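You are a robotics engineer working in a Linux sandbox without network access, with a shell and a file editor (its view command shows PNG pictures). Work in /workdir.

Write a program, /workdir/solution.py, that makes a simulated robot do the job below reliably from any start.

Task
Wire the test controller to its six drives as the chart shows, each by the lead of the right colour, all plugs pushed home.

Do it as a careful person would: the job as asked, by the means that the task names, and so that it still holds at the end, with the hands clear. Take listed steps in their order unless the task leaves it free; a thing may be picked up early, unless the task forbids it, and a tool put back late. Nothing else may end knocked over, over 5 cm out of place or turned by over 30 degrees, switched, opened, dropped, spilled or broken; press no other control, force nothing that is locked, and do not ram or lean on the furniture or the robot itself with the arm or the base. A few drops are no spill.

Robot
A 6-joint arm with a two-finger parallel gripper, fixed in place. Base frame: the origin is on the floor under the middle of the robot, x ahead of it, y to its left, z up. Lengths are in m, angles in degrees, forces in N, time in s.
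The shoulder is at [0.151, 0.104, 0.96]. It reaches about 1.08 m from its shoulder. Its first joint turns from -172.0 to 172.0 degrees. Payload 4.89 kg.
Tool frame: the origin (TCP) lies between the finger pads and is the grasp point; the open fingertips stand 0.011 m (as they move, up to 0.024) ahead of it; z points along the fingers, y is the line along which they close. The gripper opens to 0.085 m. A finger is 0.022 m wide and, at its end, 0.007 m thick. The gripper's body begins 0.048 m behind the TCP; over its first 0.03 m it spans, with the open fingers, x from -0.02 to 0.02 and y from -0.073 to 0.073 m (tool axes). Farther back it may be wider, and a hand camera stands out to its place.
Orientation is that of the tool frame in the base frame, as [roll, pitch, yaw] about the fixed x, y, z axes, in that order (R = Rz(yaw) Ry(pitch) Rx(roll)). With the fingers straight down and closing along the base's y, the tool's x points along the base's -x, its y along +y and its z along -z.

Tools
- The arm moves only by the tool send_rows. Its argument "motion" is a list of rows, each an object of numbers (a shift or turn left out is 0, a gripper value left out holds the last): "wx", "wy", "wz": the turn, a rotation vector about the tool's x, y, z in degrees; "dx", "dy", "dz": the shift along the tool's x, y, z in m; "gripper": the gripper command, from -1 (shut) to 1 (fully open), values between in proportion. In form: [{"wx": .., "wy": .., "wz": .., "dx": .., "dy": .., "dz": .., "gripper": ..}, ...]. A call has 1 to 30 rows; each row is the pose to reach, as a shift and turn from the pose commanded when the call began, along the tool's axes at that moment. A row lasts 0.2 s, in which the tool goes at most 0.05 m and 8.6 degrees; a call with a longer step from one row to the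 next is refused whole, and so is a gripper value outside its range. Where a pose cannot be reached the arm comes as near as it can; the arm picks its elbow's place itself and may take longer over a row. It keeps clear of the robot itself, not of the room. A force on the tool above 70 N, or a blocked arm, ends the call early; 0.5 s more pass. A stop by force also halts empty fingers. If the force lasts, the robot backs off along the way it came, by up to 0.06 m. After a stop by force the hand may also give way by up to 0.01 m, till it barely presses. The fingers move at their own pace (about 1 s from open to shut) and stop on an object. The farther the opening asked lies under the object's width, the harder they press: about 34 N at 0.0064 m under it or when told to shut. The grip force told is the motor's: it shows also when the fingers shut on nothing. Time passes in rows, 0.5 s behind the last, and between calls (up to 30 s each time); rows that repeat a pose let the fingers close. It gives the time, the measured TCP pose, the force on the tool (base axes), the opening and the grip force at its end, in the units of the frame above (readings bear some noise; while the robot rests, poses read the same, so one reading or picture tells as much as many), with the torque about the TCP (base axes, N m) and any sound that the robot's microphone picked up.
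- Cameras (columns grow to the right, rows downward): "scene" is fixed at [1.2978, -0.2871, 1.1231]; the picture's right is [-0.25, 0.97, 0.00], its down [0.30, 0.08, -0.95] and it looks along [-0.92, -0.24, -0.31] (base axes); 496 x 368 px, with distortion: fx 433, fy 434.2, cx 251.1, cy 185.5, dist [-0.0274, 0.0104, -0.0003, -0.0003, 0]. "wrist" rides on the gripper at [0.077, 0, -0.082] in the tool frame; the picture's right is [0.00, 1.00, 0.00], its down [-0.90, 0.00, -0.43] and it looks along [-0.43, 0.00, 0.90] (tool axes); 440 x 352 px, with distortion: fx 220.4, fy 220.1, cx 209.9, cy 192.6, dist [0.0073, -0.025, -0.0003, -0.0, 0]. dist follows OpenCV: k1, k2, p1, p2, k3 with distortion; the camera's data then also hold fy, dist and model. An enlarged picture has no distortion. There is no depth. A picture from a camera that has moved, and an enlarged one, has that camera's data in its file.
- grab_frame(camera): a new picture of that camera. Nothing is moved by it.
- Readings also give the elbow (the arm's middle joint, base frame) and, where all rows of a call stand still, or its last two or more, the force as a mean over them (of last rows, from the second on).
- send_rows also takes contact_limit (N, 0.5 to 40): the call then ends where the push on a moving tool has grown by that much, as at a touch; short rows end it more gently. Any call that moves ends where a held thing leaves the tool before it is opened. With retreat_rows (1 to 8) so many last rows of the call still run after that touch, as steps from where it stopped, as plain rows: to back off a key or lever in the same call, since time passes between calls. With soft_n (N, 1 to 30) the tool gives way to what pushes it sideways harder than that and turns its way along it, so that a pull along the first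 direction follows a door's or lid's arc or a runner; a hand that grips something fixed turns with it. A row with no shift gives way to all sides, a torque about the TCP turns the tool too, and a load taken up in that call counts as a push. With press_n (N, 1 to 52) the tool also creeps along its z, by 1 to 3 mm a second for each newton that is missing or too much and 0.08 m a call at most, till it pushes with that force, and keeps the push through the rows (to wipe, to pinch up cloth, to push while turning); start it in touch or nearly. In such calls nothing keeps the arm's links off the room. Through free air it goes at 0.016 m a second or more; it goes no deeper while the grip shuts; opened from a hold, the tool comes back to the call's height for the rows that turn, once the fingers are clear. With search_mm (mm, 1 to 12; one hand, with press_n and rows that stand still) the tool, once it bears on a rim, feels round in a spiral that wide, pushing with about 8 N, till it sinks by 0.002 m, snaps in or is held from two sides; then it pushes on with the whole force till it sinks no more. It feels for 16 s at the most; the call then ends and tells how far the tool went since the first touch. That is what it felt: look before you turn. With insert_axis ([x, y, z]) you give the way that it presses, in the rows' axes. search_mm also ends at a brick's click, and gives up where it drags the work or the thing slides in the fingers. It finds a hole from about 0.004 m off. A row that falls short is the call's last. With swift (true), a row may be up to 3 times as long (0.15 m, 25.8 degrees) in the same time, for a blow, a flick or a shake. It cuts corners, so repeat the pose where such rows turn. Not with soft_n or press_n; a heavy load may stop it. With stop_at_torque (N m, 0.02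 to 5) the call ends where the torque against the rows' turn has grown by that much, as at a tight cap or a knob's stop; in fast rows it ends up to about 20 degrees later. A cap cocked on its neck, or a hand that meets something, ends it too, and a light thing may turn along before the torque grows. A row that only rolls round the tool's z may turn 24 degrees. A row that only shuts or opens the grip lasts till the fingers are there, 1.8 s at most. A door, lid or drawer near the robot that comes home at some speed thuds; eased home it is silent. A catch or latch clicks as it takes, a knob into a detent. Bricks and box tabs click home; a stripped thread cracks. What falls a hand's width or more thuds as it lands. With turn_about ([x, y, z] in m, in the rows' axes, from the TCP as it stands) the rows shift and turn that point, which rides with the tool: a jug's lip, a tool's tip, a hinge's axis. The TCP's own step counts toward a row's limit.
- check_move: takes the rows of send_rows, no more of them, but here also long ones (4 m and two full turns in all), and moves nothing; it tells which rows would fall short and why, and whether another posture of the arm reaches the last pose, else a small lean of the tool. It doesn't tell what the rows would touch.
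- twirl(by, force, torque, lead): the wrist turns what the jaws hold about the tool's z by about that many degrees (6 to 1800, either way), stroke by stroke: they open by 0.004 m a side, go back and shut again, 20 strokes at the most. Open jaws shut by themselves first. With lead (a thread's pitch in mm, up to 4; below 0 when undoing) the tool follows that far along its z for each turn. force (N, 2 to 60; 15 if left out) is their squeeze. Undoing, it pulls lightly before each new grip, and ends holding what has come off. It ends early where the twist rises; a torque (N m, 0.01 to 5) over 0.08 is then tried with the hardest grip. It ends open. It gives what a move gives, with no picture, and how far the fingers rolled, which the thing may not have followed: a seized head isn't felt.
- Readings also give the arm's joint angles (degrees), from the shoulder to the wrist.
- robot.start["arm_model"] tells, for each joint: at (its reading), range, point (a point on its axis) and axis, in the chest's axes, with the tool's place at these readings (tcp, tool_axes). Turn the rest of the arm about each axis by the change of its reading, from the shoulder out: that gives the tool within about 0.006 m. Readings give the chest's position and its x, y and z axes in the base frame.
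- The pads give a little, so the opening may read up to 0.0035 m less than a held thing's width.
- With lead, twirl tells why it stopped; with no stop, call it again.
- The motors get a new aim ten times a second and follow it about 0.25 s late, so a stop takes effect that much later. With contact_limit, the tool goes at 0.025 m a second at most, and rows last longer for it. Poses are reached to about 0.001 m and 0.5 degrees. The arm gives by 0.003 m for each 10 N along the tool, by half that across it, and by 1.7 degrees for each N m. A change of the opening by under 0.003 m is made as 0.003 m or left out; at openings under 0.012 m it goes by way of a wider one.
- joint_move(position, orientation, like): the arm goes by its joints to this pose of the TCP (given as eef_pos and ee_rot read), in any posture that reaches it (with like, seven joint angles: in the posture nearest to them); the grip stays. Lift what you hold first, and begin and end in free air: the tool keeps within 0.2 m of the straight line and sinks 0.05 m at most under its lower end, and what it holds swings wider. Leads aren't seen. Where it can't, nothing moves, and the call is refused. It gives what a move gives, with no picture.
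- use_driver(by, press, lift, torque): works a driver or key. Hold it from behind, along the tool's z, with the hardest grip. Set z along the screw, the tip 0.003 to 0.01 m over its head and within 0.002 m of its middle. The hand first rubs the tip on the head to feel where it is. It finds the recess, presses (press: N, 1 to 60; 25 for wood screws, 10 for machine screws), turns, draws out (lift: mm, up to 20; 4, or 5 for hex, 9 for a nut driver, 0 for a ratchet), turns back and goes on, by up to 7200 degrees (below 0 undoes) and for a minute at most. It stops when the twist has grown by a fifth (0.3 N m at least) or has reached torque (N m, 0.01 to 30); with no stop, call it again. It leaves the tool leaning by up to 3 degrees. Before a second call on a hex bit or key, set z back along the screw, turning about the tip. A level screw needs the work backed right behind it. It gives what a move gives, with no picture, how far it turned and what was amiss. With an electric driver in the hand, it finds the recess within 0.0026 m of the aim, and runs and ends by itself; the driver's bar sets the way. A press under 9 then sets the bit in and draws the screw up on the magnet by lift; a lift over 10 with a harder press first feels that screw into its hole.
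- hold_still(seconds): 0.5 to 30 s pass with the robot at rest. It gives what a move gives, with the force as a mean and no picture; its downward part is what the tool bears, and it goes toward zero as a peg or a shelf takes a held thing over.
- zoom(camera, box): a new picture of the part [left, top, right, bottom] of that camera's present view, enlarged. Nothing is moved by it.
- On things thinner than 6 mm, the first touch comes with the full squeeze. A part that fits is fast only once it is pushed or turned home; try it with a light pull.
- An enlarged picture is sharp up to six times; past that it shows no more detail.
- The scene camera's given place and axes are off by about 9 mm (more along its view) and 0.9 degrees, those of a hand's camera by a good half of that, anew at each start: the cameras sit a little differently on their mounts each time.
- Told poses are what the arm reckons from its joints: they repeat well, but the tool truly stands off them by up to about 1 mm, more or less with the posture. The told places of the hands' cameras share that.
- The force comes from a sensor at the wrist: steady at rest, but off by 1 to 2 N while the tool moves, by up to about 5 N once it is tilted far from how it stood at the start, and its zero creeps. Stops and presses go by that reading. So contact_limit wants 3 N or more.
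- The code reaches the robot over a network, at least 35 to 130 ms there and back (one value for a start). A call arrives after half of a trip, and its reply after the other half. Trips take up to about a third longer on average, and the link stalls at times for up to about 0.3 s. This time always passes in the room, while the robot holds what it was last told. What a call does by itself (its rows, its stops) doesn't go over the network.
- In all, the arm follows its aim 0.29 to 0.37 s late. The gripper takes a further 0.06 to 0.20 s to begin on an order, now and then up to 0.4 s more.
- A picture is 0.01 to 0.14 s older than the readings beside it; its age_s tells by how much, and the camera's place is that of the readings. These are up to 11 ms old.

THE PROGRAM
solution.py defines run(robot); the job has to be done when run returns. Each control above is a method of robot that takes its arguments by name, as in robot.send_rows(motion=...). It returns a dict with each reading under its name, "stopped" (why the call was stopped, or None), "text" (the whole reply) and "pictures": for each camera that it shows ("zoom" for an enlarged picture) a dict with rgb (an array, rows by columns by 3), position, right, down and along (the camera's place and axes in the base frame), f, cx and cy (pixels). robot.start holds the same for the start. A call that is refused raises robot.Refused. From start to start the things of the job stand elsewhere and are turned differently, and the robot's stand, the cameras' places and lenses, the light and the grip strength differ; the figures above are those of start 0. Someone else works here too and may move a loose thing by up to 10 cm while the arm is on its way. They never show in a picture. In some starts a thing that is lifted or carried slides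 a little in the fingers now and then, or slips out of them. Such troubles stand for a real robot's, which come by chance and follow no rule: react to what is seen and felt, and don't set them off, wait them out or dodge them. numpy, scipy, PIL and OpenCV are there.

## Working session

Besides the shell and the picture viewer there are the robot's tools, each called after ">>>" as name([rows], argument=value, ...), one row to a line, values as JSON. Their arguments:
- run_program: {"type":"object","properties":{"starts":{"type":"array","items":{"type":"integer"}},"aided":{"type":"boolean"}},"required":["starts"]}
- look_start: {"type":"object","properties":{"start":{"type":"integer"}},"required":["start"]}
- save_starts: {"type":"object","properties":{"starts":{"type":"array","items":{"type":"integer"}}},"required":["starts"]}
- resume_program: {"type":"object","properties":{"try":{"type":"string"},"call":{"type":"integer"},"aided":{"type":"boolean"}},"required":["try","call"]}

Start 0 reads:
t: 0.0
eef_pos: [0.5584, -0.2592, 1.1003]
ee_rot: [-179.9, 0.1, 180.0]
ft_force: [0.0, 0.0, 0.0]
ft_torque: [0.0, 0.0, 0.0]
finger_gap: 0.0853
grip_force: 0.1
joint angles: [-41.3, 7.4, 0.0, 88.3, 95.9, 90.0, -41.3]
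elbow: [0.1058, -0.031, 1.3809]
chest position: [-0.0001, -0.0, 0.9601]
chest axes: [[1.0, 0.0, 0.0], [0.0, 1.0, 0.0], [0.0, 0.0, 1.0]]
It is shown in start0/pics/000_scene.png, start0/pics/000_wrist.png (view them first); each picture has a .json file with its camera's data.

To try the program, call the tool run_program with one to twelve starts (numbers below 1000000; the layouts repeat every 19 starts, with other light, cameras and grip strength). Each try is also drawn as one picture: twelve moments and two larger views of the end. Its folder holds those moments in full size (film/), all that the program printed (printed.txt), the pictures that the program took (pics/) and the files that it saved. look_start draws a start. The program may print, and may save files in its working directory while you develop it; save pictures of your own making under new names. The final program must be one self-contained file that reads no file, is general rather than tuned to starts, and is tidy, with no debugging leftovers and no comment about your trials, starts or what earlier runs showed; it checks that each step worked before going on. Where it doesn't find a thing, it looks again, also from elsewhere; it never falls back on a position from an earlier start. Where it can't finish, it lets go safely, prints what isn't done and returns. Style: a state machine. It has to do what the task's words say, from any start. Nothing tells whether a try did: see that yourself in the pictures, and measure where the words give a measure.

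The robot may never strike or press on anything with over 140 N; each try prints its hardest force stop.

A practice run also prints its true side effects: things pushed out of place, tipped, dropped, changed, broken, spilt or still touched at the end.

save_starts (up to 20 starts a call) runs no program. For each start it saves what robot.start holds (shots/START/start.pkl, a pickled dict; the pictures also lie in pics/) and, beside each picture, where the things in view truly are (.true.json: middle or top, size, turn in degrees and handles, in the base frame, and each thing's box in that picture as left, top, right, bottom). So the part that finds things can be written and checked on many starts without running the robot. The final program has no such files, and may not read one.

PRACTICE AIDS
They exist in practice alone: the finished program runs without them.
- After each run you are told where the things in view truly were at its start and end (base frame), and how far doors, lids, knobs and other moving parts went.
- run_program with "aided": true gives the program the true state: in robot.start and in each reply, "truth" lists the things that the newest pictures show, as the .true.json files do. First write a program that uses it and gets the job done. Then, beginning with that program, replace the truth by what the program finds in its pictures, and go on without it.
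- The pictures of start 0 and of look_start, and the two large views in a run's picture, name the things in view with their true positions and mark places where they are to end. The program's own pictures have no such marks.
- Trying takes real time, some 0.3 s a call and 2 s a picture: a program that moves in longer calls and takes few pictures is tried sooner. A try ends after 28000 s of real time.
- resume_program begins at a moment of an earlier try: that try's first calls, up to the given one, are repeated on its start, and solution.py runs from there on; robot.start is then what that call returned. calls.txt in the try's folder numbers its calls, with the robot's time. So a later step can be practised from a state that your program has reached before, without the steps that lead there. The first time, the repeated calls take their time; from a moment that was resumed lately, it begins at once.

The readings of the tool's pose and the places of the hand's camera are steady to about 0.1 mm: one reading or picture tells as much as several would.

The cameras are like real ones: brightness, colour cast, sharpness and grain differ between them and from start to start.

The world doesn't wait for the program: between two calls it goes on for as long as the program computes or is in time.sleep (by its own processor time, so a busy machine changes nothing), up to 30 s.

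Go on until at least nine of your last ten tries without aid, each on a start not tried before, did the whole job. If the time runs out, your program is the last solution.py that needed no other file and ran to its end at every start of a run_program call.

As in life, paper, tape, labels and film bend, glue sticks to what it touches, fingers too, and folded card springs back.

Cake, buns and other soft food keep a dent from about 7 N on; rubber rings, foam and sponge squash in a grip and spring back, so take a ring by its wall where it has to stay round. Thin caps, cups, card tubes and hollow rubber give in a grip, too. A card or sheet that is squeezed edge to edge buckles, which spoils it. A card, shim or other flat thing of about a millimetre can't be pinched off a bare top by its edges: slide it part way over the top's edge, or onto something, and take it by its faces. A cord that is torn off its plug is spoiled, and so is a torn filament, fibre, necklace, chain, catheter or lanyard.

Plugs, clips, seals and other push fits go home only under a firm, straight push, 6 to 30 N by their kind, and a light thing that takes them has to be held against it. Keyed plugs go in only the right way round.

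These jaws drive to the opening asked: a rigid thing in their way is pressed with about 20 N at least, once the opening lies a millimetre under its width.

```bash
cd /workdir; ls -laR . | head -50; cat start0/pics/*.json; nproc; free -g; python3 -c "import cv2, scipy, numpy; print(cv2.__version__, scipy.__version__, numpy.__version__)"; pip list 2>/dev/null
```

```text
.:
total 16
drwxr-xr-x  4 agent agent 4096 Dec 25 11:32 .
drwxr-xr-x 22 root  root  4096 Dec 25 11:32 ..
drwxr-xr-x  2 agent agent 4096 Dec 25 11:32 pics
drwxr-xr-x  3 agent agent 4096 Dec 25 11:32 start0

./pics:
total 8
drwxr-xr-x 2 agent agent 4096 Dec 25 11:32 .
drwxr-xr-x 4 agent agent 4096 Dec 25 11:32 ..

./start0:
total 12
drwxr-xr-x 3 agent agent 4096 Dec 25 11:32 .
drwxr-xr-x 4 agent agent 4096 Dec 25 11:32 ..
drwxr-xr-x 2 agent agent 4096 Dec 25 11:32 pics

./start0/pics:
total 528
drwxr-xr-x 2 agent agent   4096 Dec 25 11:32 .
drwxr-xr-x 3 agent agent   4096 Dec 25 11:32 ..
-rw-r--r-- 1 agent agent    279 Jan  1  1970 000_scene.json
-rw-r--r-- 1 agent agent 295554 Jan  1  1970 000_scene.png
-rw-r--r-- 1 agent agent    268 Jan  1  1970 000_wrist.json
-rw-r--r-- 1 agent agent 225089 Jan  1  1970 000_wrist.png
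{"position": [1.2978, -0.2871, 1.1231], "right": [-0.2492, 0.9684, 0.0], "down": [0.2981, 0.0767, -0.9514], "along": [-0.9214, -0.2371, -0.3078], "f": 433.0, "cx": 251.1, "cy": 185.5, "fy": 434.2, "dist": [-0.0274, 0.0104, -0.0003, -0.0003, 0], "model": "radial", "age_s": 0.046}{"position": [0.4809, -0.2595, 1.1817], "right": [0.0003, 1.0, -0.0007], "down": [0.9014, 0.0, 0.433], "along": [0.433, -0.0007, -0.9014], "f": 220.4, "cx": 209.9, "cy": 192.6, "fy": 220.1, "dist": [0.0073, -0.025, -0.0003, -0.0, 0], "model": "radial", "age_s": 0.023}2
               total        used        free      shared  buff/cache   available
Mem:               3           0           3           0           0           3
Swap:              0           0           0
4.12.0 1.16.1 2.3.5
```

View /workdir/start0/pics/000_scene.png

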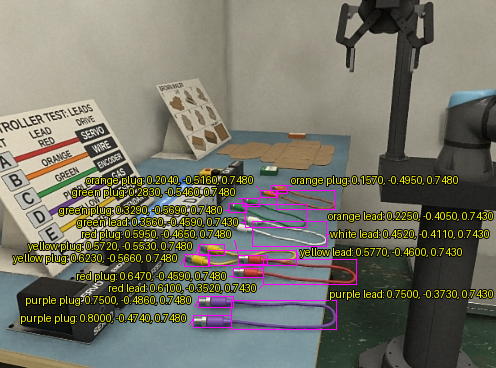

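View /workdir/start0/pics/000_wrist.png

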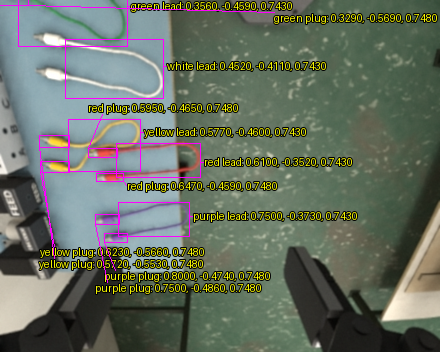

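>>> save_starts(starts=[0,1,2,3,4,5,6,7,8,9,10,11,12,13,14,15,16,17,18])

```text
shots/0: start.pkl, pics/000_scene.true.json, pics/000_wrist.true.json
shots/1: start.pkl, pics/000_scene.true.json, pics/000_wrist.true.json
shots/2: start.pkl, pics/000_scene.true.json, pics/000_wrist.true.json
shots/3: start.pkl, pics/000_scene.true.json, pics/000_wrist.true.json
shots/4: start.pkl, pics/000_scene.true.json, pics/000_wrist.true.json
shots/5: start.pkl, pics/000_scene.true.json, pics/000_wrist.true.json
shots/6: start.pkl, pics/000_scene.true.json, pics/000_wrist.true.json
shots/7: start.pkl, pics/000_scene.true.json, pics/000_wrist.true.json
shots/8: start.pkl, pics/000_scene.true.json, pics/000_wrist.true.json
shots/9: start.pkl, pics/000_scene.true.json, pics/000_wrist.true.json
shots/10: start.pkl, pics/000_scene.true.json, pics/000_wrist.true.json
shots/11: start.pkl, pics/000_scene.true.json, pics/000_wrist.true.json
shots/12: start.pkl, pics/000_scene.true.json, pics/000_wrist.true.json
shots/13: start.pkl, pics/000_scene.true.json, pics/000_wrist.true.json
shots/14: start.pkl, pics/000_scene.true.json, pics/000_wrist.true.json
shots/15: start.pkl, pics/000_scene.true.json, pics/000_wrist.true.json
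shots/16: start.pkl, pics/000_scene.true.json, pics/000_wrist.true.json
shots/17: start.pkl, pics/000_scene.true.json, pics/000_wrist.true.json
shots/18: start.pkl, pics/000_scene.true.json, pics/000_wrist.true.json
```

>>> look_start(start=1)

```text
t: 0.0
eef_pos: [0.4443, -0.0962, 1.0445]
ee_rot: [-180.0, 0.0, -180.0]
ft_force: [0.0, 0.0, 0.0]
ft_torque: [0.0, 0.0, 0.0]
finger_gap: 0.0851
grip_force: 0.1
joint angles: [-33.8, -15.0, 0.0, 117.4, 102.4, 90.0, -33.8]
elbow: [-0.0282, 0.067, 1.3709]
chest position: [-0.0, 0.0, 0.9601]
chest axes: [[1.0, 0.0, 0.0], [0.0, 1.0, 0.0], [0.0, 0.0, 1.0]]
pictures: runs/002_start1/pics/000_scene.png, runs/002_start1/pics/000_wrist.png
```

```bash
cd /workdir; ls shots/0 shots/0/pics; cat shots/0/pics/000_scene.true.json; echo; cat shots/0/pics/000_wrist.true.json; python3 -c "
import pickle
d=pickle.load(open('shots/0/start.pkl','rb'))
for k,v in d.items():
    if k!='pictures': print(k, v)
for c,p in d['pictures'].items():
    print(c,{k:(v if k!='rgb' else v.shape) for k,v in p.items()})
"
```

```text
shots/0:
pics
start.pkl

shots/0/pics:
000_scene.json
000_scene.png
000_scene.true.json
000_wrist.json
000_wrist.png
000_wrist.true.json
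{"time_s": 0.0, "things": [{"name": "red lead", "centre": [0.61, -0.352, 0.743], "corners": [[0.621, -0.279, 0.741], [0.585, -0.285, 0.741], [0.593, -0.44, 0.748], [0.644, -0.435, 0.748]], "top_z": 0.748, "box": [263, 259, 356, 284]}, {"name": "red plug", "centre": [0.647, -0.459, 0.748], "size": [0.016, 0.016, 0.054], "yaw": -174.0, "tilt": 90, "foot_top_z": [0.74, 0.756], "box": [233, 268, 263, 277]}, {"name": "red plug", "centre": [0.595, -0.465, 0.748], "size": [0.016, 0.016, 0.054], "yaw": -174.0, "tilt": 90, "foot_top_z": [0.74, 0.756], "box": [238, 255, 267, 264]}, {"name": "green lead", "centre": [0.356, -0.459, 0.743], "corners": [[0.368, -0.394, 0.742], [0.294, -0.524, 0.748], [0.341, -0.547, 0.748], [0.406, -0.409, 0.742]], "top_z": 0.748, "box": [245, 204, 306, 227]}, {"name": "green plug", "centre": [0.329, -0.569, 0.748], "size": [0.016, 0.016, 0.054], "yaw": 153.0, "tilt": 90, "foot_top_z": [0.74, 0.756], "box": [229, 203, 246, 212]}, {"name": "green plug", "centre": [0.283, -0.546, 0.748], "size": [0.016, 0.016, 0.054], "yaw": 153.0, "tilt": 90, "foot_top_z": [0.74, 0.756], "box": [242, 198, 259, 206]}, {"name": "yellow lead", "centre": [0.577, -0.46, 0.743], "corners": [[0.563, -0.392, 0.742], [0.536, -0.4, 0.742], [0.579, -0.529, 0.748], [0.629, -0.541, 0.748]], "top_z": 0.748, "box": [208, 250, 296, 265]}, {"name": "yellow plug", "centre": [0.623, -0.566, 0.748], "size": [0.016, 0.016, 0.054], "yaw": 166.0, "tilt": 90, "foot_top_z": [0.74, 0.756], "box": [184, 254, 209, 266]}, {"name": "yellow plug", "centre": [0.572, -0.553, 0.748], "size": [0.016, 0.016, 0.054], "yaw": 166.0, "tilt": 90, "foot_top_z": [0.74, 0.756], "box": [199, 244, 224, 255]}, {"name": "orange lead", "centre": [0.225, -0.405, 0.743], "corners": [[0.234, -0.336, 0.742], [0.167, -0.472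, 0.748], [0.214, -0.493, 0.748], [0.27, -0.354, 0.742]], "top_z": 0.748, "box": [276, 190, 335, 209]}, {"name": "orange plug", "centre": [0.204, -0.516, 0.748], "size": [0.016, 0.016, 0.054], "yaw": 156.0, "tilt": 90, "foot_top_z": [0.74, 0.756], "box": [260, 190, 277, 197]}, {"name": "orange plug", "centre": [0.157, -0.495, 0.748], "size": [0.016, 0.016, 0.054], "yaw": 156.0, "tilt": 90, "foot_top_z": [0.74, 0.756], "box": [271, 185, 287, 193]}, {"name": "purple lead", "centre": [0.75, -0.373, 0.743], "corners": [[0.755, -0.305, 0.742], [0.715, -0.313, 0.742], [0.744, -0.461, 0.748], [0.795, -0.45, 0.748]], "top_z": 0.748, "box": [231, 300, 336, 329]}, {"name": "purple plug", "centre": [0.8, -0.474, 0.748], "size": [0.016, 0.016, 0.054], "yaw": -167.0, "tilt": 90, "foot_top_z": [0.74, 0.756], "box": [193, 315, 231, 327]}, {"name": "purple plug", "centre": [0.75, -0.486, 0.748], "size": [0.016, 0.016, 0.054], "yaw": -167.0, "tilt": 90, "foot_top_z": [0.74, 0.756], "box": [198, 296, 233, 307]}, {"name": "white lead", "centre": [0.452, -0.411, 0.743], "corners": [[0.45, -0.343, 0.742], [0.41, -0.49, 0.748], [0.461, -0.5, 0.748], [0.487, -0.349, 0.742]], "top_z": 0.748, "box": [252, 221, 326, 246]}]}
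{"time_s": 0.0, "things": [{"name": "red lead", "centre": [0.61, -0.352, 0.743], "corners": [[0.621, -0.279, 0.741], [0.585, -0.285, 0.741], [0.593, -0.44, 0.748], [0.644, -0.435, 0.748]], "top_z": 0.748, "box": [116, 143, 200, 177]}, {"name": "red plug", "centre": [0.647, -0.459, 0.748], "size": [0.016, 0.016, 0.054], "yaw": -174.0, "tilt": 90, "foot_top_z": [0.74, 0.756], "box": [96, 173, 123, 181]}, {"name": "red plug", "centre": [0.595, -0.465, 0.748], "size": [0.016, 0.016, 0.054], "yaw": -174.0, "tilt": 90, "foot_top_z": [0.74, 0.756], "box": [88, 148, 117, 157]}, {"name": "green lead", "centre": [0.356, -0.459, 0.743], "corners": [[0.368, -0.394, 0.742], [0.294, -0.524, 0.748], [0.341, -0.547, 0.748], [0.406, -0.409, 0.742]], "top_z": 0.748, "box": [18, -28, 127, 46]}, {"name": "green plug", "centre": [0.329, -0.569, 0.748], "size": [0.016, 0.016, 0.054], "yaw": 153.0, "tilt": 90, "foot_top_z": [0.74, 0.756], "box": [-6, -18, 28, 5]}, {"name": "green plug", "centre": [0.283, -0.546, 0.748], "size": [0.016, 0.016, 0.054], "yaw": 153.0, "tilt": 90, "foot_top_z": [0.74, 0.756]}, {"name": "yellow lead", "centre": [0.577, -0.46, 0.743], "corners": [[0.563, -0.392, 0.742], [0.536, -0.4, 0.742], [0.579, -0.529, 0.748], [0.629, -0.541, 0.748]], "top_z": 0.748, "box": [68, 119, 140, 171]}, {"name": "yellow plug", "centre": [0.623, -0.566, 0.748], "size": [0.016, 0.016, 0.054], "yaw": 166.0, "tilt": 90, "foot_top_z": [0.74, 0.756], "box": [40, 161, 69, 172]}, {"name": "yellow plug", "centre": [0.572, -0.553, 0.748], "size": [0.016, 0.016, 0.054], "yaw": 166.0, "tilt": 90, "foot_top_z": [0.74, 0.756], "box": [39, 135, 69, 147]}, {"name": "orange lead", "centre": [0.225, -0.405, 0.743], "corners": [[0.234, -0.336, 0.742], [0.167, -0.472, 0.748], [0.214, -0.493, 0.748], [0.27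, -0.354, 0.742]], "top_z": 0.748}, {"name": "orange plug", "centre": [0.204, -0.516, 0.748], "size": [0.016, 0.016, 0.054], "yaw": 156.0, "tilt": 90, "foot_top_z": [0.74, 0.756]}, {"name": "orange plug", "centre": [0.157, -0.495, 0.748], "size": [0.016, 0.016, 0.054], "yaw": 156.0, "tilt": 90, "foot_top_z": [0.74, 0.756]}, {"name": "purple lead", "centre": [0.75, -0.373, 0.743], "corners": [[0.755, -0.305, 0.742], [0.715, -0.313, 0.742], [0.744, -0.461, 0.748], [0.795, -0.45, 0.748]], "top_z": 0.748, "box": [118, 202, 189, 236]}, {"name": "purple plug", "centre": [0.8, -0.474, 0.748], "size": [0.016, 0.016, 0.054], "yaw": -167.0, "tilt": 90, "foot_top_z": [0.74, 0.756], "box": [104, 233, 127, 242]}, {"name": "purple plug", "centre": [0.75, -0.486, 0.748], "size": [0.016, 0.016, 0.054], "yaw": -167.0, "tilt": 90, "foot_top_z": [0.74, 0.756], "box": [95, 214, 119, 224]}, {"name": "white lead", "centre": [0.452, -0.411, 0.743], "corners": [[0.45, -0.343, 0.742], [0.41, -0.49, 0.748], [0.461, -0.5, 0.748], [0.487, -0.349, 0.742]], "top_z": 0.748, "box": [65, 39, 163, 98]}]}stopped None
text t: 0.0
eef_pos: [0.5584, -0.2592, 1.1003]
ee_rot: [-179.9, 0.1, 180.0]
ft_force: [0.0, 0.0, 0.0]
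ft_torque: [0.0, 0.0, 0.0]
finger_gap: 0.0853
grip_force: 0.1
joint angles: [-41.3, 7.4, 0.0, 88.3, 95.9, 90.0, -41.3]
elbow: [0.1058, -0.031, 1.3809]
chest position: [-0.0001, -0.0, 0.9601]
chest axes: [[1.0, 0.0, 0.0], [0.0, 1.0, 0.0], [0.0, 0.0, 1.0]]
t 0.0
eef_pos [0.5584, -0.2592, 1.1003]
ee_rot [-179.9, 0.1, 180.0]
ft_force [0.0, 0.0, 0.0]
ft_torque [0.0, 0.0, 0.0]
finger_gap 0.0853
grip_force 0.1
joint angles [-41.3, 7.4, 0.0, 88.3, 95.9, 90.0, -41.3]
elbow [0.1058, -0.031, 1.3809]
chest position [-0.0001, -0.0, 0.9601]
chest axes [[1.0, 0.0, 0.0], [0.0, 1.0, 0.0], [0.0, 0.0, 1.0]]
arm_model {'at': [-41.28, 7.44, 0.0, 88.33, 95.88, 89.96, -41.26], 'range': [[-170.0, 170.0], [-95.0, 112.0], [0.0, 0.0], [2.0, 164.0], [-66.0, 273.0], [-170.0, 170.0], [-175.0, 175.0]], 'point': [[0.06, 0.0, 0.0], [0.1511, 0.1037, 0.0], [0.1511, 0.1037, 0.0], [0.1059, -0.031, 0.4214], [0.399, -0.2884, 0.3821], [0.4828, -0.1929, 0.3821], [0.5582, -0.259, 0.2823]], 'axis': [[0.0, 0.0, 1.0], [0.6598, 0.7515, 0.0], [0.0, 0.0, 0.0], [0.6598, 0.7515, 0.0], [-0.6598, -0.7515, 0.0], [-0.7515, 0.6598, -0.0021], [0.002, -0.0009, -1.0]], 'slides': [False, False, False, False, False, False, False], 'tcp': [0.5585, -0.2591, 0.1402], 'tool_axes': [[-1.0, 0.0005, -0.002], [0.0005, 1.0, -0.0009], [0.002, -0.0009, -1.0]]}
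scene {'position': array([ 1.2978, -0.2871,  1.1231]), 'right': array([-0.2492,  0.9684,  0.    ]), 'down': array([ 0.2981,  0.0767, -0.9514]), 'along': array([-0.9214, -0.2371, -0.3078]), 'f': 433.0, 'cx': 251.1, 'cy': 185.5, 'fy': 434.2, 'dist': array([-0.0274,  0.0104, -0.0003, -0.0003,  0.    ]), 'model': 'radial', 'age_s': 0.046, 'rgb': (368, 496, 3)}
wrist {'position': array([ 0.4809, -0.2595,  1.1817]), 'right': array([ 3.e-04,  1.e+00, -7.e-04]), 'down': array([0.9014, 0.    , 0.433 ]), 'along': array([ 4.330e-01, -7.000e-04, -9.014e-01]), 'f': 220.4, 'cx': 209.9, 'cy': 192.6, 'fy': 220.1, 'dist': array([ 0.0073, -0.025 , -0.0003, -0.    ,  0.    ]), 'model': 'radial', 'age_s': 0.023, 'rgb': (352, 440, 3)}
```

```bash
cd /workdir; mkdir -p tmp; cat > mont.py <<'E'
import pickle, numpy as np, cv2
for cam in ['scene','wrist']:
  for g in range(4):
    ims=[]
    for s in range(g*6,g*6+6):
        if s>18: ims.append(np.zeros_like(ims[0])); continue
        d=pickle.load(open(f'shots/{s}/start.pkl','rb'))
        im=d['pictures'][cam]['rgb'][:,:,::-1].copy()
        im=cv2.resize(im,(620,460))
        cv2.putText(im,str(s),(5,20),0,0.7,(0,0,255),2)
        ims.append(im)
    cv2.imwrite(f'tmp/m_{cam}{g}.png',np.vstack([np.hstack(ims[:3]),np.hstack(ims[3:])]))
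E
python3 mont.py
```

```text
(no output)
```

View /workdir/tmp/m_scene0.png

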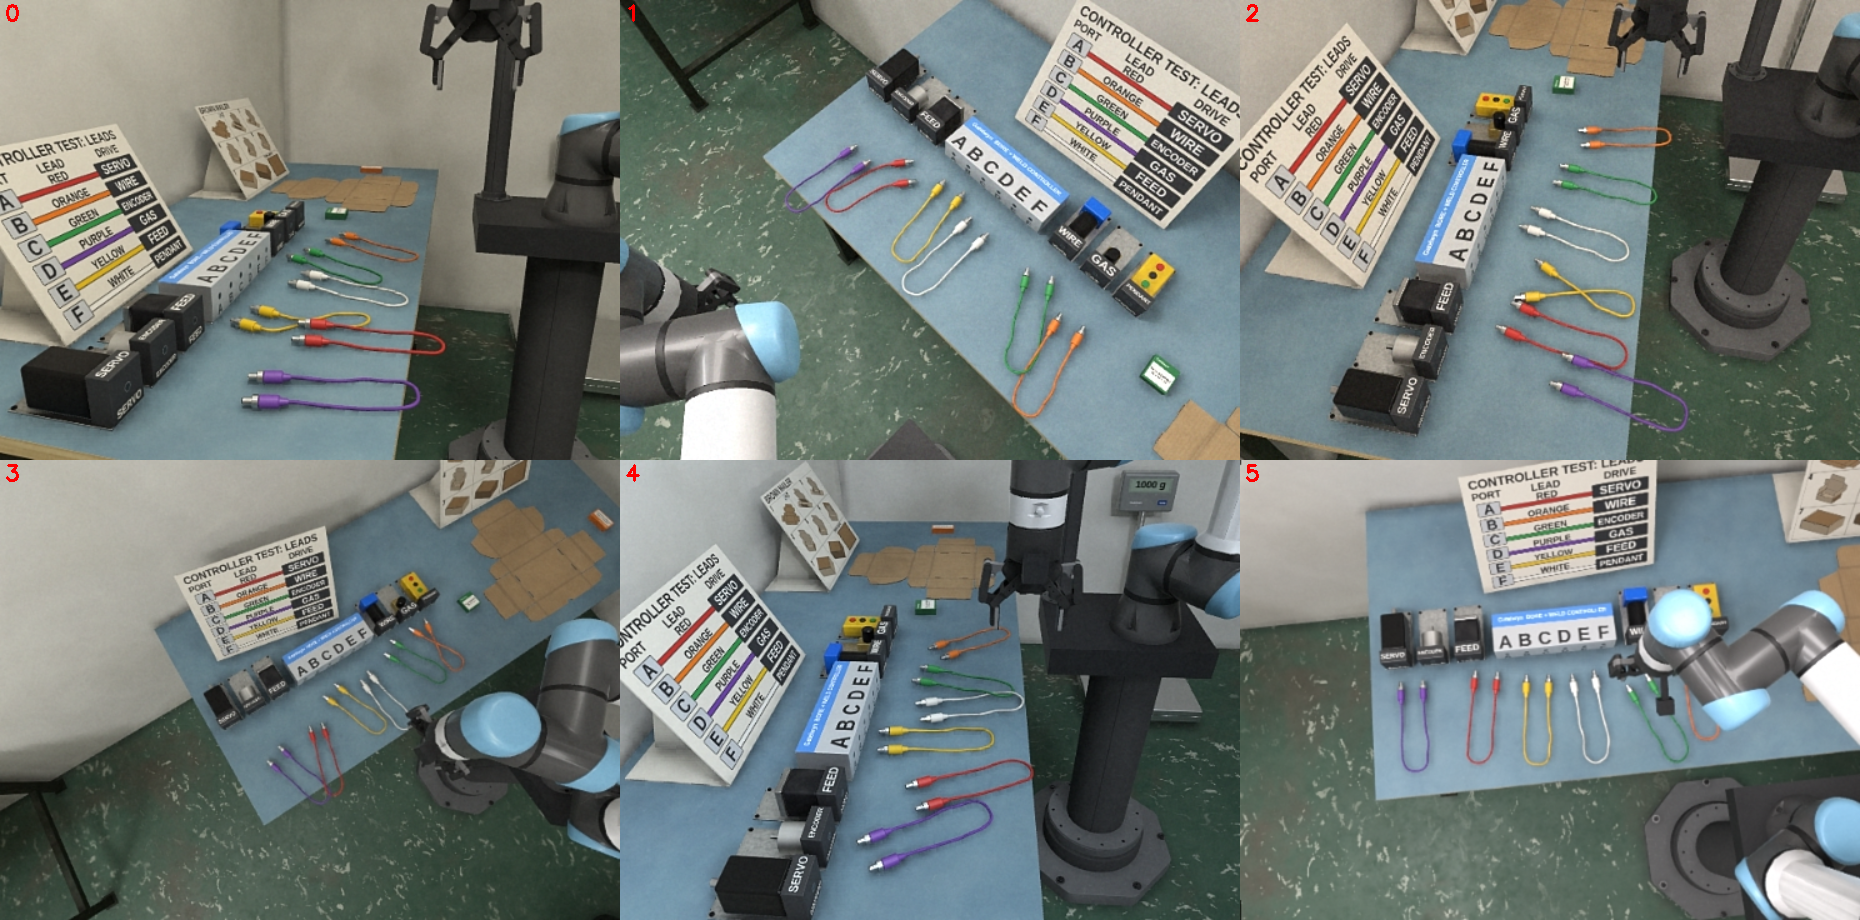

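View /workdir/tmp/m_scene1.png

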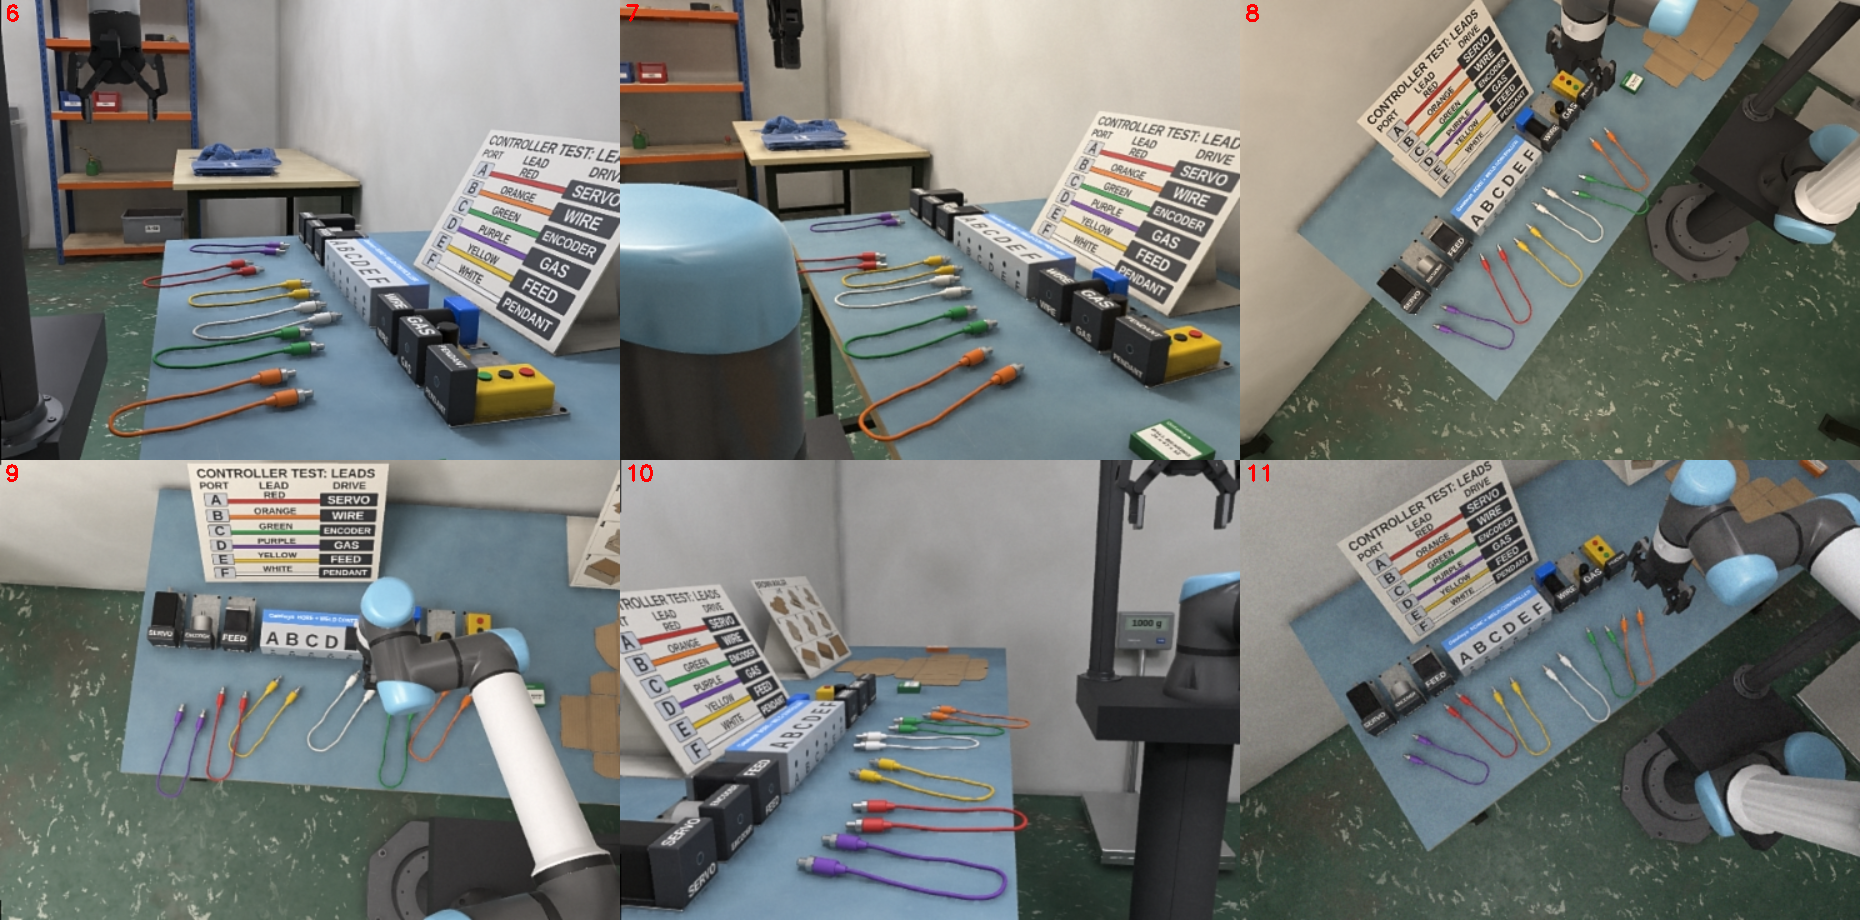

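View /workdir/tmp/m_scene2.png

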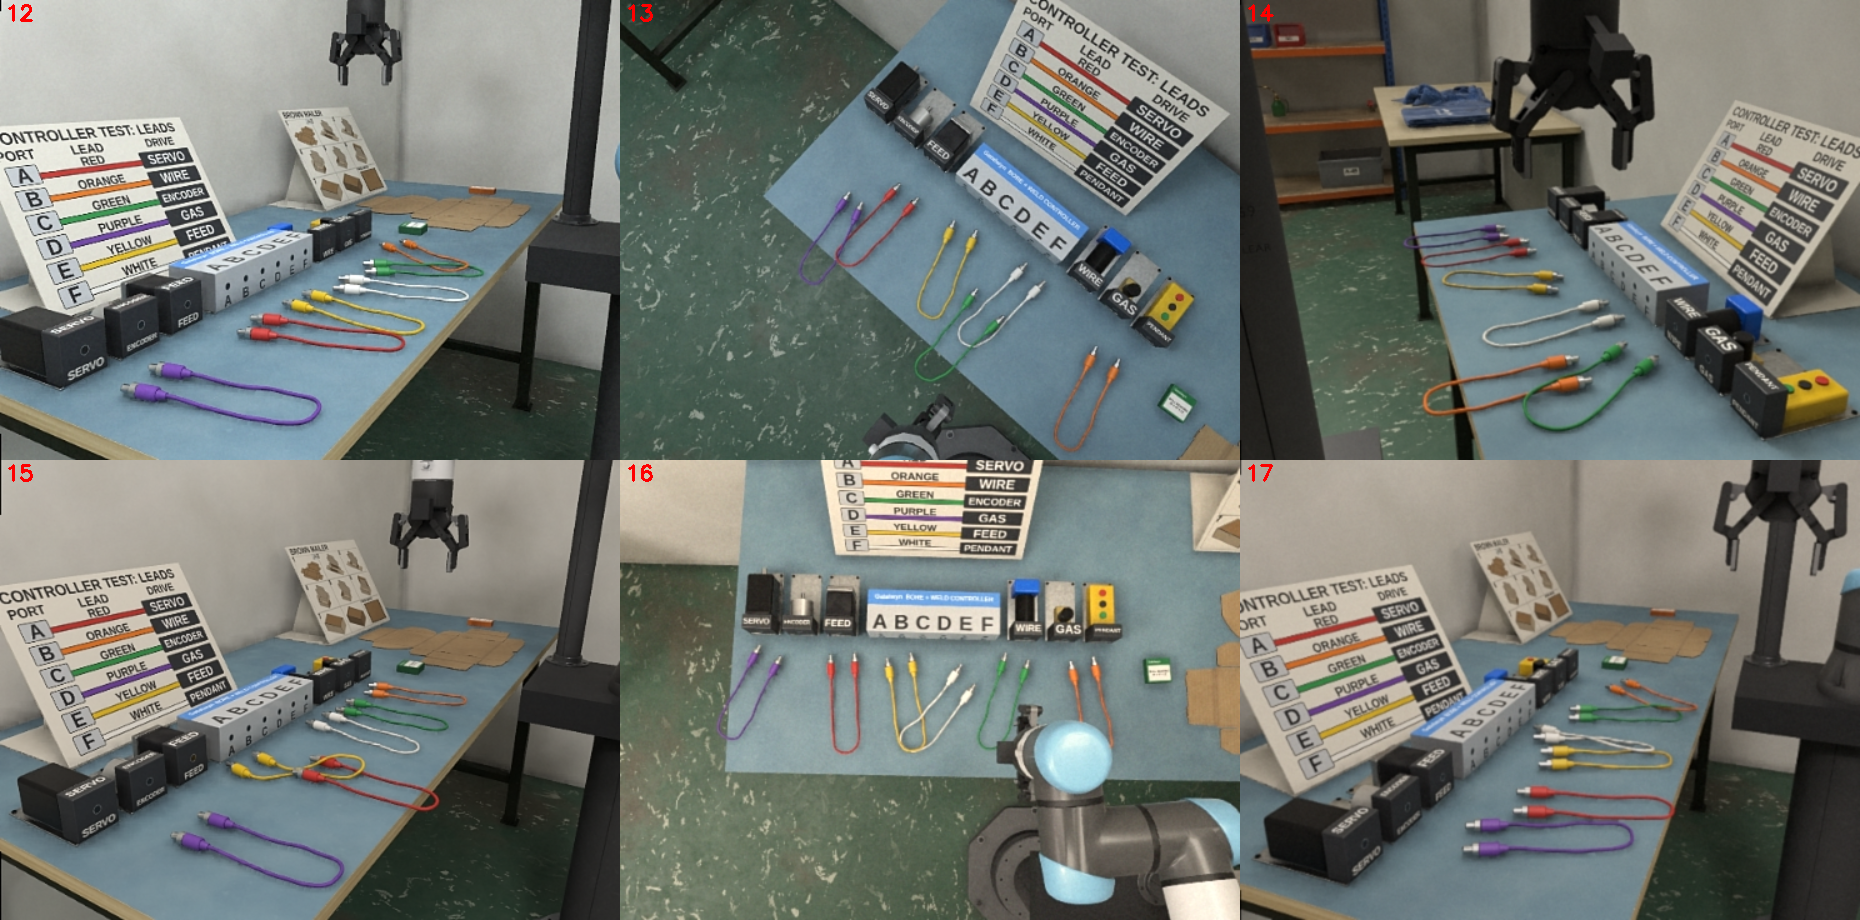

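```bash
cd /workdir; python3 - <<'E'
import pickle, json, numpy as np
np.set_printoptions(precision=3,suppress=True)
for s in range(19):
    d=pickle.load(open(f'shots/{s}/start.pkl','rb'))
    th={}
    for c in ['scene','wrist']:
        for t in json.load(open(f'shots/{s}/pics/000_{c}.true.json'))['things']:
            th[(t['name'],tuple(t.get('centre',t.get('top',[]))))]=t
    w=d['pictures']['wrist']; sc=d['pictures']['scene']
    print(s,d['eef_pos'],d['ee_rot'],d['joint angles'],d['chest position'],'sh',d['arm_model']['point'][0], 'wf',w['f'],w['rgb'].shape,'sf',sc['f'],sc['rgb'].shape, sc['position'])
    print('    ',[(t['name'][:2],t['centre'],t['yaw']) for t in th.values() if 'plug' in t['name']][::2], set(t['name'] for t in th.values() if 'plug' not in t['name'] and 'lead' not in t['name']))
E
```

```text
0 [0.5584, -0.2592, 1.1003] [-179.9, 0.1, 180.0] [-41.3, 7.4, 0.0, 88.3, 95.9, 90.0, -41.3] [-0.0001, -0.0, 0.9601] sh [0.06, 0.0, 0.0] wf 220.4 (352, 440, 3) sf 433.0 (368, 496, 3) [ 1.298 -0.287  1.123]
     [('re', [0.647, -0.459, 0.748], -174.0), ('gr', [0.329, -0.569, 0.748], 153.0), ('ye', [0.623, -0.566, 0.748], 166.0), ('or', [0.204, -0.516, 0.748], 156.0), ('pu', [0.8, -0.474, 0.748], -167.0)] set()
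1 [0.4443, -0.0962, 1.0445] [-180.0, 0.0, -180.0] [-33.8, -15.0, 0.0, 117.4, 102.4, 90.0, -33.8] [-0.0, 0.0, 0.9601] sh [0.06, 0.0, 0.0] wf 220.4 (352, 440, 3) sf 411.3 (368, 496, 3) [ 0.1   -0.22   1.769]
     [('re', [0.572, -0.583, 0.748], 143.0), ('gr', [0.19, -0.571, 0.748], -152.0), ('ye', [0.467, -0.595, 0.748], -171.0), ('or', [0.087, -0.543, 0.748], -170.0), ('pu', [0.683, -0.516, 0.748], 174.0)] set()
2 [0.3436, -0.4098, 1.0455] [-180.0, 0.0, -180.0] [-70.9, 0.0, 0.0, 104.4, 104.4, 90.0, -70.9] [-0.0001, 0.0, 0.9599] sh [0.06, 0.0, 0.0] wf 220.4 (352, 440, 3) sf 431.4 (368, 496, 3) [ 1.122 -0.42   1.515]
     [('re', [0.695, -0.577, 0.748], 165.0), ('gr', [0.333, -0.547, 0.748], 174.0), ('ye', [0.62, -0.561, 0.748], 18.0), ('or', [0.197, -0.509, 0.748], -165.0), ('pu', [0.774, -0.47, 0.748], 170.0)] set()
3 [0.4578, -0.2918, 1.1089] [180.0, 0.0, -180.0] [-52.0, -2.1, 0.0, 97.1, 95.0, 90.0, -52.0] [0.0001, -0.0, 0.9602] sh [0.06, 0.0, 0.0] wf 220.4 (352, 440, 3) sf 275.9 (368, 496, 3) [ 0.686 -0.363  1.802]
     [('re', [0.615, -0.467, 0.748], 165.0), ('gr', [0.266, -0.538, 0.748], -153.0), ('ye', [0.51, -0.526, 0.748], -156.0), ('or', [0.146, -0.567, 0.748], 25.0), ('pu', [0.76, -0.448, 0.748], -160.0)] set()
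4 [0.4339, -0.2948, 1.0029] [180.0, 0.0, 180.0] [-54.6, -1.2, 0.0, 112.2, 110.9, 90.0, -54.6] [-0.0, -0.0001, 0.9599] sh [0.06, 0.0, 0.0] wf 220.4 (352, 440, 3) sf 430.9 (368, 496, 3) [ 1.136 -0.364  1.369]
     [('re', [0.569, -0.432, 0.748], -155.0), ('gr', [0.226, -0.479, 0.748], 169.0), ('ye', [0.443, -0.513, 0.748], -173.0), ('or', [0.116, -0.43, 0.748], -143.0), ('pu', [0.684, -0.486, 0.748], -150.0)] set()
5 [0.3667, 0.3314, 1.0946] [-179.9, 0.0, 180.0] [30.0, -7.8, 0.0, 104.3, 96.4, 90.0, 30.0] [-0.0001, 0.0001, 0.9599] sh [0.06, 0.0, 0.0] wf 220.4 (352, 440, 3) sf 479.3 (368, 496, 3) [0.125 0.525 2.116]
     [('re', [0.469, 0.676, 0.748], -100.0), ('gr', [0.401, 0.312, 0.748], -67.0), ('ye', [0.447, 0.556, 0.748], -96.0), ('or', [0.461, 0.188, 0.748], -87.0), ('pu', [0.459, 0.849, 0.748], -91.0)] set()
6 [0.4136, -0.2238, 1.0294] [-180.0, 0.0, 180.0] [-51.0, -11.0, 0.0, 116.7, 105.7, 90.0, -51.0] [-0.0, 0.0002, 0.96] sh [0.06, 0.0, 0.0] wf 220.4 (352, 440, 3) sf 465.7 (368, 496, 3) [-0.553 -0.313  1.066]
     [('re', [0.525, -0.417, 0.748], -164.0), ('gr', [0.178, -0.457, 0.748], -175.0), ('ye', [0.385, -0.5, 0.748], -176.0), ('or', [0.057, -0.412, 0.748], -169.0), ('pu', [0.652, -0.508, 0.748], 161.0)] set()
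7 [0.1892, 0.5095, 1.0951] [180.0, 0.0, -180.0] [61.0, 2.6, 0.0, 94.4, 97.0, 90.0, 61.0] [0.0, 0.0001, 0.9599] sh [0.06, 0.0, 0.0] wf 220.4 (352, 440, 3) sf 435.0 (368, 496, 3) [ 0.085 -0.281  1.095]
     [('re', [0.343, 0.647, 0.748], -105.0), ('gr', [0.399, 0.374, 0.748], -83.0), ('ye', [0.45, 0.586, 0.748], -89.0), ('or', [0.364, 0.253, 0.748], -71.0), ('pu', [0.455, 0.899, 0.748], -93.0)] set()
8 [0.3173, -0.5197, 1.0895] [180.0, 0.0, 179.9] [-77.0, 10.2, 0.0, 86.7, 96.9, 90.0, -76.9] [-0.0001, 0.0, 0.96] sh [0.06, 0.0, 0.0] wf 220.4 (352, 440, 3) sf 309.9 (368, 496, 3) [ 0.723 -0.26   1.778]
     [('re', [0.717, -0.514, 0.748], 156.0), ('gr', [0.405, -0.423, 0.748], -158.0), ('ye', [0.619, -0.467, 0.748], 176.0), ('or', [0.259, -0.478, 0.748], 167.0), ('pu', [0.915, -0.491, 0.748], -161.0)] set()
9 [0.3366, -0.4975, 1.0162] [-180.0, 0.0, 180.0] [-74.5, 10.8, 0.0, 96.9, 107.8, 90.0, -74.5] [0.0001, -0.0001, 0.9599] sh [0.06, 0.0, 0.0] wf 220.4 (352, 440, 3) sf 479.3 (368, 496, 3) [ 0.432 -0.164  2.134]
     [('re', [0.655, -0.456, 0.748], 175.0), ('gr', [0.261, -0.462, 0.748], 176.0), ('ye', [0.536, -0.494, 0.748], 144.0), ('or', [0.126, -0.517, 0.748], 148.0), ('pu', [0.747, -0.409, 0.748], 169.0)] set()
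10 [0.4506, -0.1886, 1.0955] [-179.9, 0.0, -179.9] [-43.7, -10.5, 0.0, 106.4, 96.0, 90.1, -43.8] [0.0002, -0.0, 0.96] sh [0.06, 0.0, 0.0] wf 220.4 (352, 440, 3) sf 446.6 (368, 496, 3) [ 1.165 -0.392  1.054]
     [('re', [0.56, -0.54, 0.748], -173.0), ('gr', [0.172, -0.566, 0.748], -179.0), ('ye', [0.406, -0.58, 0.748], 160.0), ('or', [0.078, -0.517, 0.748], 166.0), ('pu', [0.653, -0.567, 0.748], 170.0)] set()
11 [0.0856, -0.4312, 1.0331] [180.0, 0.0, 179.9] [-104.7, -9.1, 0.0, 114.6, 105.5, 90.0, -104.6] [0.0, 0.0, 0.9599] sh [0.06, 0.0, 0.0] wf 220.4 (352, 440, 3) sf 323.1 (368, 496, 3) [ 0.509 -0.218  1.738]
     [('re', [0.544, -0.566, 0.748], -164.0), ('gr', [0.137, -0.519, 0.748], 167.0), ('ye', [0.43, -0.529, 0.748], 174.0), ('or', [0.041, -0.493, 0.748], 146.0), ('pu', [0.684, -0.518, 0.748], -146.0)] set()
12 [0.0869, -0.5678, 1.0773] [179.9, 0.1, 179.9] [-101.0, 8.8, 0.0, 90.0, 98.8, 89.9, -100.8] [0.0001, -0.0, 0.9601] sh [0.06, 0.0, 0.0] wf 220.4 (352, 440, 3) sf 477.0 (368, 496, 3) [ 1.208 -0.051  1.054]
     [('re', [0.612, -0.468, 0.748], -163.0), ('gr', [0.278, -0.441, 0.748], -150.0), ('ye', [0.496, -0.477, 0.748], 177.0), ('or', [0.112, -0.496, 0.748], 149.0), ('pu', [0.799, -0.483, 0.748], -168.0)] set()
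13 [0.3742, -0.2295, 1.0935] [-180.0, 0.0, 180.0] [-56.3, -17.2, 0.0, 111.7, 94.5, 90.0, -56.3] [-0.0001, -0.0, 0.9599] sh [0.06, 0.0, 0.0] wf 220.4 (352, 440, 3) sf 401.7 (368, 496, 3) [ 0.438 -0.36   1.809]
     [('re', [0.707, -0.51, 0.748], 179.0), ('gr', [0.431, -0.447, 0.748], -176.0), ('ye', [0.556, -0.527, 0.748], -163.0), ('or', [0.166, -0.516, 0.748], -167.0), ('pu', [0.773, -0.424, 0.748], -171.0)] set()
14 [0.1415, -0.4168, 1.0638] [-180.0, 0.0, -180.0] [-97.3, -11.2, 0.0, 111.6, 100.4, 90.0, -97.3] [0.0001, 0.0001, 0.9599] sh [0.06, 0.0, 0.0] wf 220.4 (352, 440, 3) sf 479.3 (368, 496, 3) [-0.36  -0.232  1.214]
     [('re', [0.715, -0.503, 0.748], 180.0), ('gr', [0.289, -0.533, 0.748], -150.0), ('ye', [0.547, -0.519, 0.748], 151.0), ('or', [0.289, -0.452, 0.748], 179.0), ('pu', [0.808, -0.475, 0.748], 175.0)] set()
15 [0.1823, -0.4149, 1.0187] [180.0, 0.0, 180.0] [-91.6, -8.4, 0.0, 116.2, 107.8, 90.0, -91.6] [-0.0002, 0.0, 0.9601] sh [0.06, 0.0, 0.0] wf 220.4 (352, 440, 3) sf 447.7 (368, 496, 3) [ 1.224 -0.046  1.147]
     [('re', [0.59, -0.427, 0.748], -178.0), ('gr', [0.325, -0.499, 0.748], -174.0), ('ye', [0.631, -0.526, 0.748], 168.0), ('or', [0.202, -0.498, 0.748], -165.0), ('pu', [0.809, -0.458, 0.748], -175.0)] set()
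16 [0.2365, -0.4274, 1.0083] [-179.9, -0.1, 180.0] [-84.4, -3.5, 0.0, 113.5, 110.1, 90.1, -84.4] [0.0001, 0.0001, 0.9602] sh [0.06, 0.0, 0.0] wf 220.4 (352, 440, 3) sf 391.8 (368, 496, 3) [ 0.398 -0.436  1.807]
     [('re', [0.601, -0.601, 0.748], -175.0), ('gr', [0.227, -0.615, 0.748], 164.0), ('ye', [0.474, -0.597, 0.748], -169.0), ('or', [0.07, -0.601, 0.748], -168.0), ('pu', [0.769, -0.62, 0.748], 154.0)] set()
17 [0.4371, -0.177, 1.0672] [-180.0, 0.0, -180.0] [-43.9, -12.5, 0.0, 112.1, 99.6, 90.0, -43.9] [0.0001, -0.0, 0.9601] sh [0.06, 0.0, 0.0] wf 220.4 (352, 440, 3) sf 472.0 (368, 496, 3) [ 1.207 -0.17   1.176]
     [('re', [0.576, -0.437, 0.748], -161.0), ('gr', [0.238, -0.476, 0.748], -158.0), ('ye', [0.435, -0.457, 0.748], -156.0), ('or', [0.063, -0.461, 0.748], 152.0), ('pu', [0.675, -0.458, 0.748], -155.0)] set()
18 [0.3797, -0.4, 1.1018] [-180.0, 0.0, 180.0] [-66.6, 0.6, 0.0, 95.4, 96.0, 90.0, -66.6] [0.0001, -0.0, 0.96] sh [0.06, 0.0, 0.0] wf 220.4 (352, 440, 3) sf 391.2 (368, 496, 3) [ 0.168 -0.443  1.764]
     [('re', [0.625, -0.59, 0.748], 152.0), ('gr', [0.25, -0.53, 0.748], -137.0), ('ye', [0.517, -0.553, 0.748], -177.0), ('or', [0.142, -0.596, 0.748], 153.0), ('pu', [0.759, -0.613, 0.748], 151.0)] set()
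```

```bash
cd /workdir; cat > lib0.py <<'E'
import numpy as np, cv2, pickle, time
from scipy.spatial.transform import Rotation as Rot
def toolR(th, ph=0.0):
    th=np.radians(th); ph=np.radians(ph)
    h=np.array([np.cos(th),np.sin(th),0]); up=np.array([0,0,1.])
    z=np.sin(ph)*h-np.cos(ph)*up; x=-np.cos(ph)*h-np.sin(ph)*up
    return np.column_stack([x,np.cross(z,x),z])
class A:
    def __init__(s,robot):
        s.r=robot; s.last=robot.start; s.n=0; s.shots=[]
    @property
    def p(s): return np.array(s.last['eef_pos'])
    @property
    def R(s): return Rot.from_euler('xyz',s.last['ee_rot'],degrees=True).as_matrix()
    def go(s,p,R=None,g=None,step=0.04,**kw):
        p0,R0=s.p,s.R
        if R is None: R=R0
        d=R0.T@(np.array(p)-p0); w=Rot.from_matrix(R0.T@R).as_rotvec(degrees=True)
        n=int(max(1,np.ceil(np.linalg.norm(d)/step),np.ceil(np.linalg.norm(w)/8)))
        rows=[]
        for i in range(1,n+1):
            a=i/n
            r=dict(zip(['dx','dy','dz','wx','wy','wz'],map(float,np.r_[d*a,w*a])))
            if g is not None: r['gripper']=g
            rows.append(r)
        rows+=[rows[-1]]
        s.last=s.r.send_rows(motion=rows,**kw)
        print('go',np.round(p,4),'->',s.last['eef_pos'],s.last['ee_rot'],s.last['ft_force'],s.last['ft_torque'],s.last['finger_gap'],s.last['grip_force'],s.last['stopped'],s.last['joint angles'],list(s.last.get('pictures',{})))
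        return s.last
    def shot(s,name,box=None,cam='wrist'):
        r=s.r.grab_frame(camera=cam) if box is None else s.r.zoom(camera=cam,box=box)
        p=list(r['pictures'].values())[0]
        p=dict(p); p['tcp']=s.p; p['R']=s.R; p['truth']=r.get('truth')
        pickle.dump(p,open(name+'.pkl','wb')); cv2.imwrite(name+'.png',p['rgb'][:,:,::-1])
        print('shot',name,{k:v for k,v in p.items() if k not in('rgb','R','truth')},p['rgb'].shape)
        return p
E
cat lib0.py > solution.py; cat >> solution.py <<'E'
def run(robot):
    a=A(robot)
    print(robot.start.keys())
    r=a.go([0.5,-0.45,1.1],toolR(-90))
    print(r['text']); print(r.keys())
    a.shot('a0')
    a.shot('a1',[0,0,220,176])
    a.go([0.48,-0.55,0.86],toolR(-90,20))
    a.shot('b0')
    a.shot('b1',[110,60,330,236])
    a.shot('b2',[180,100,254,160])
    a.shot('b3',[0,0,440,352])
    a.go([0.572,-0.553,0.81],toolR(-104,0))
    a.shot('c0')
    a.shot('c1',[155,120,265,208])
    a.shot('s0',cam='scene')
E
```

```text
(no output)
```

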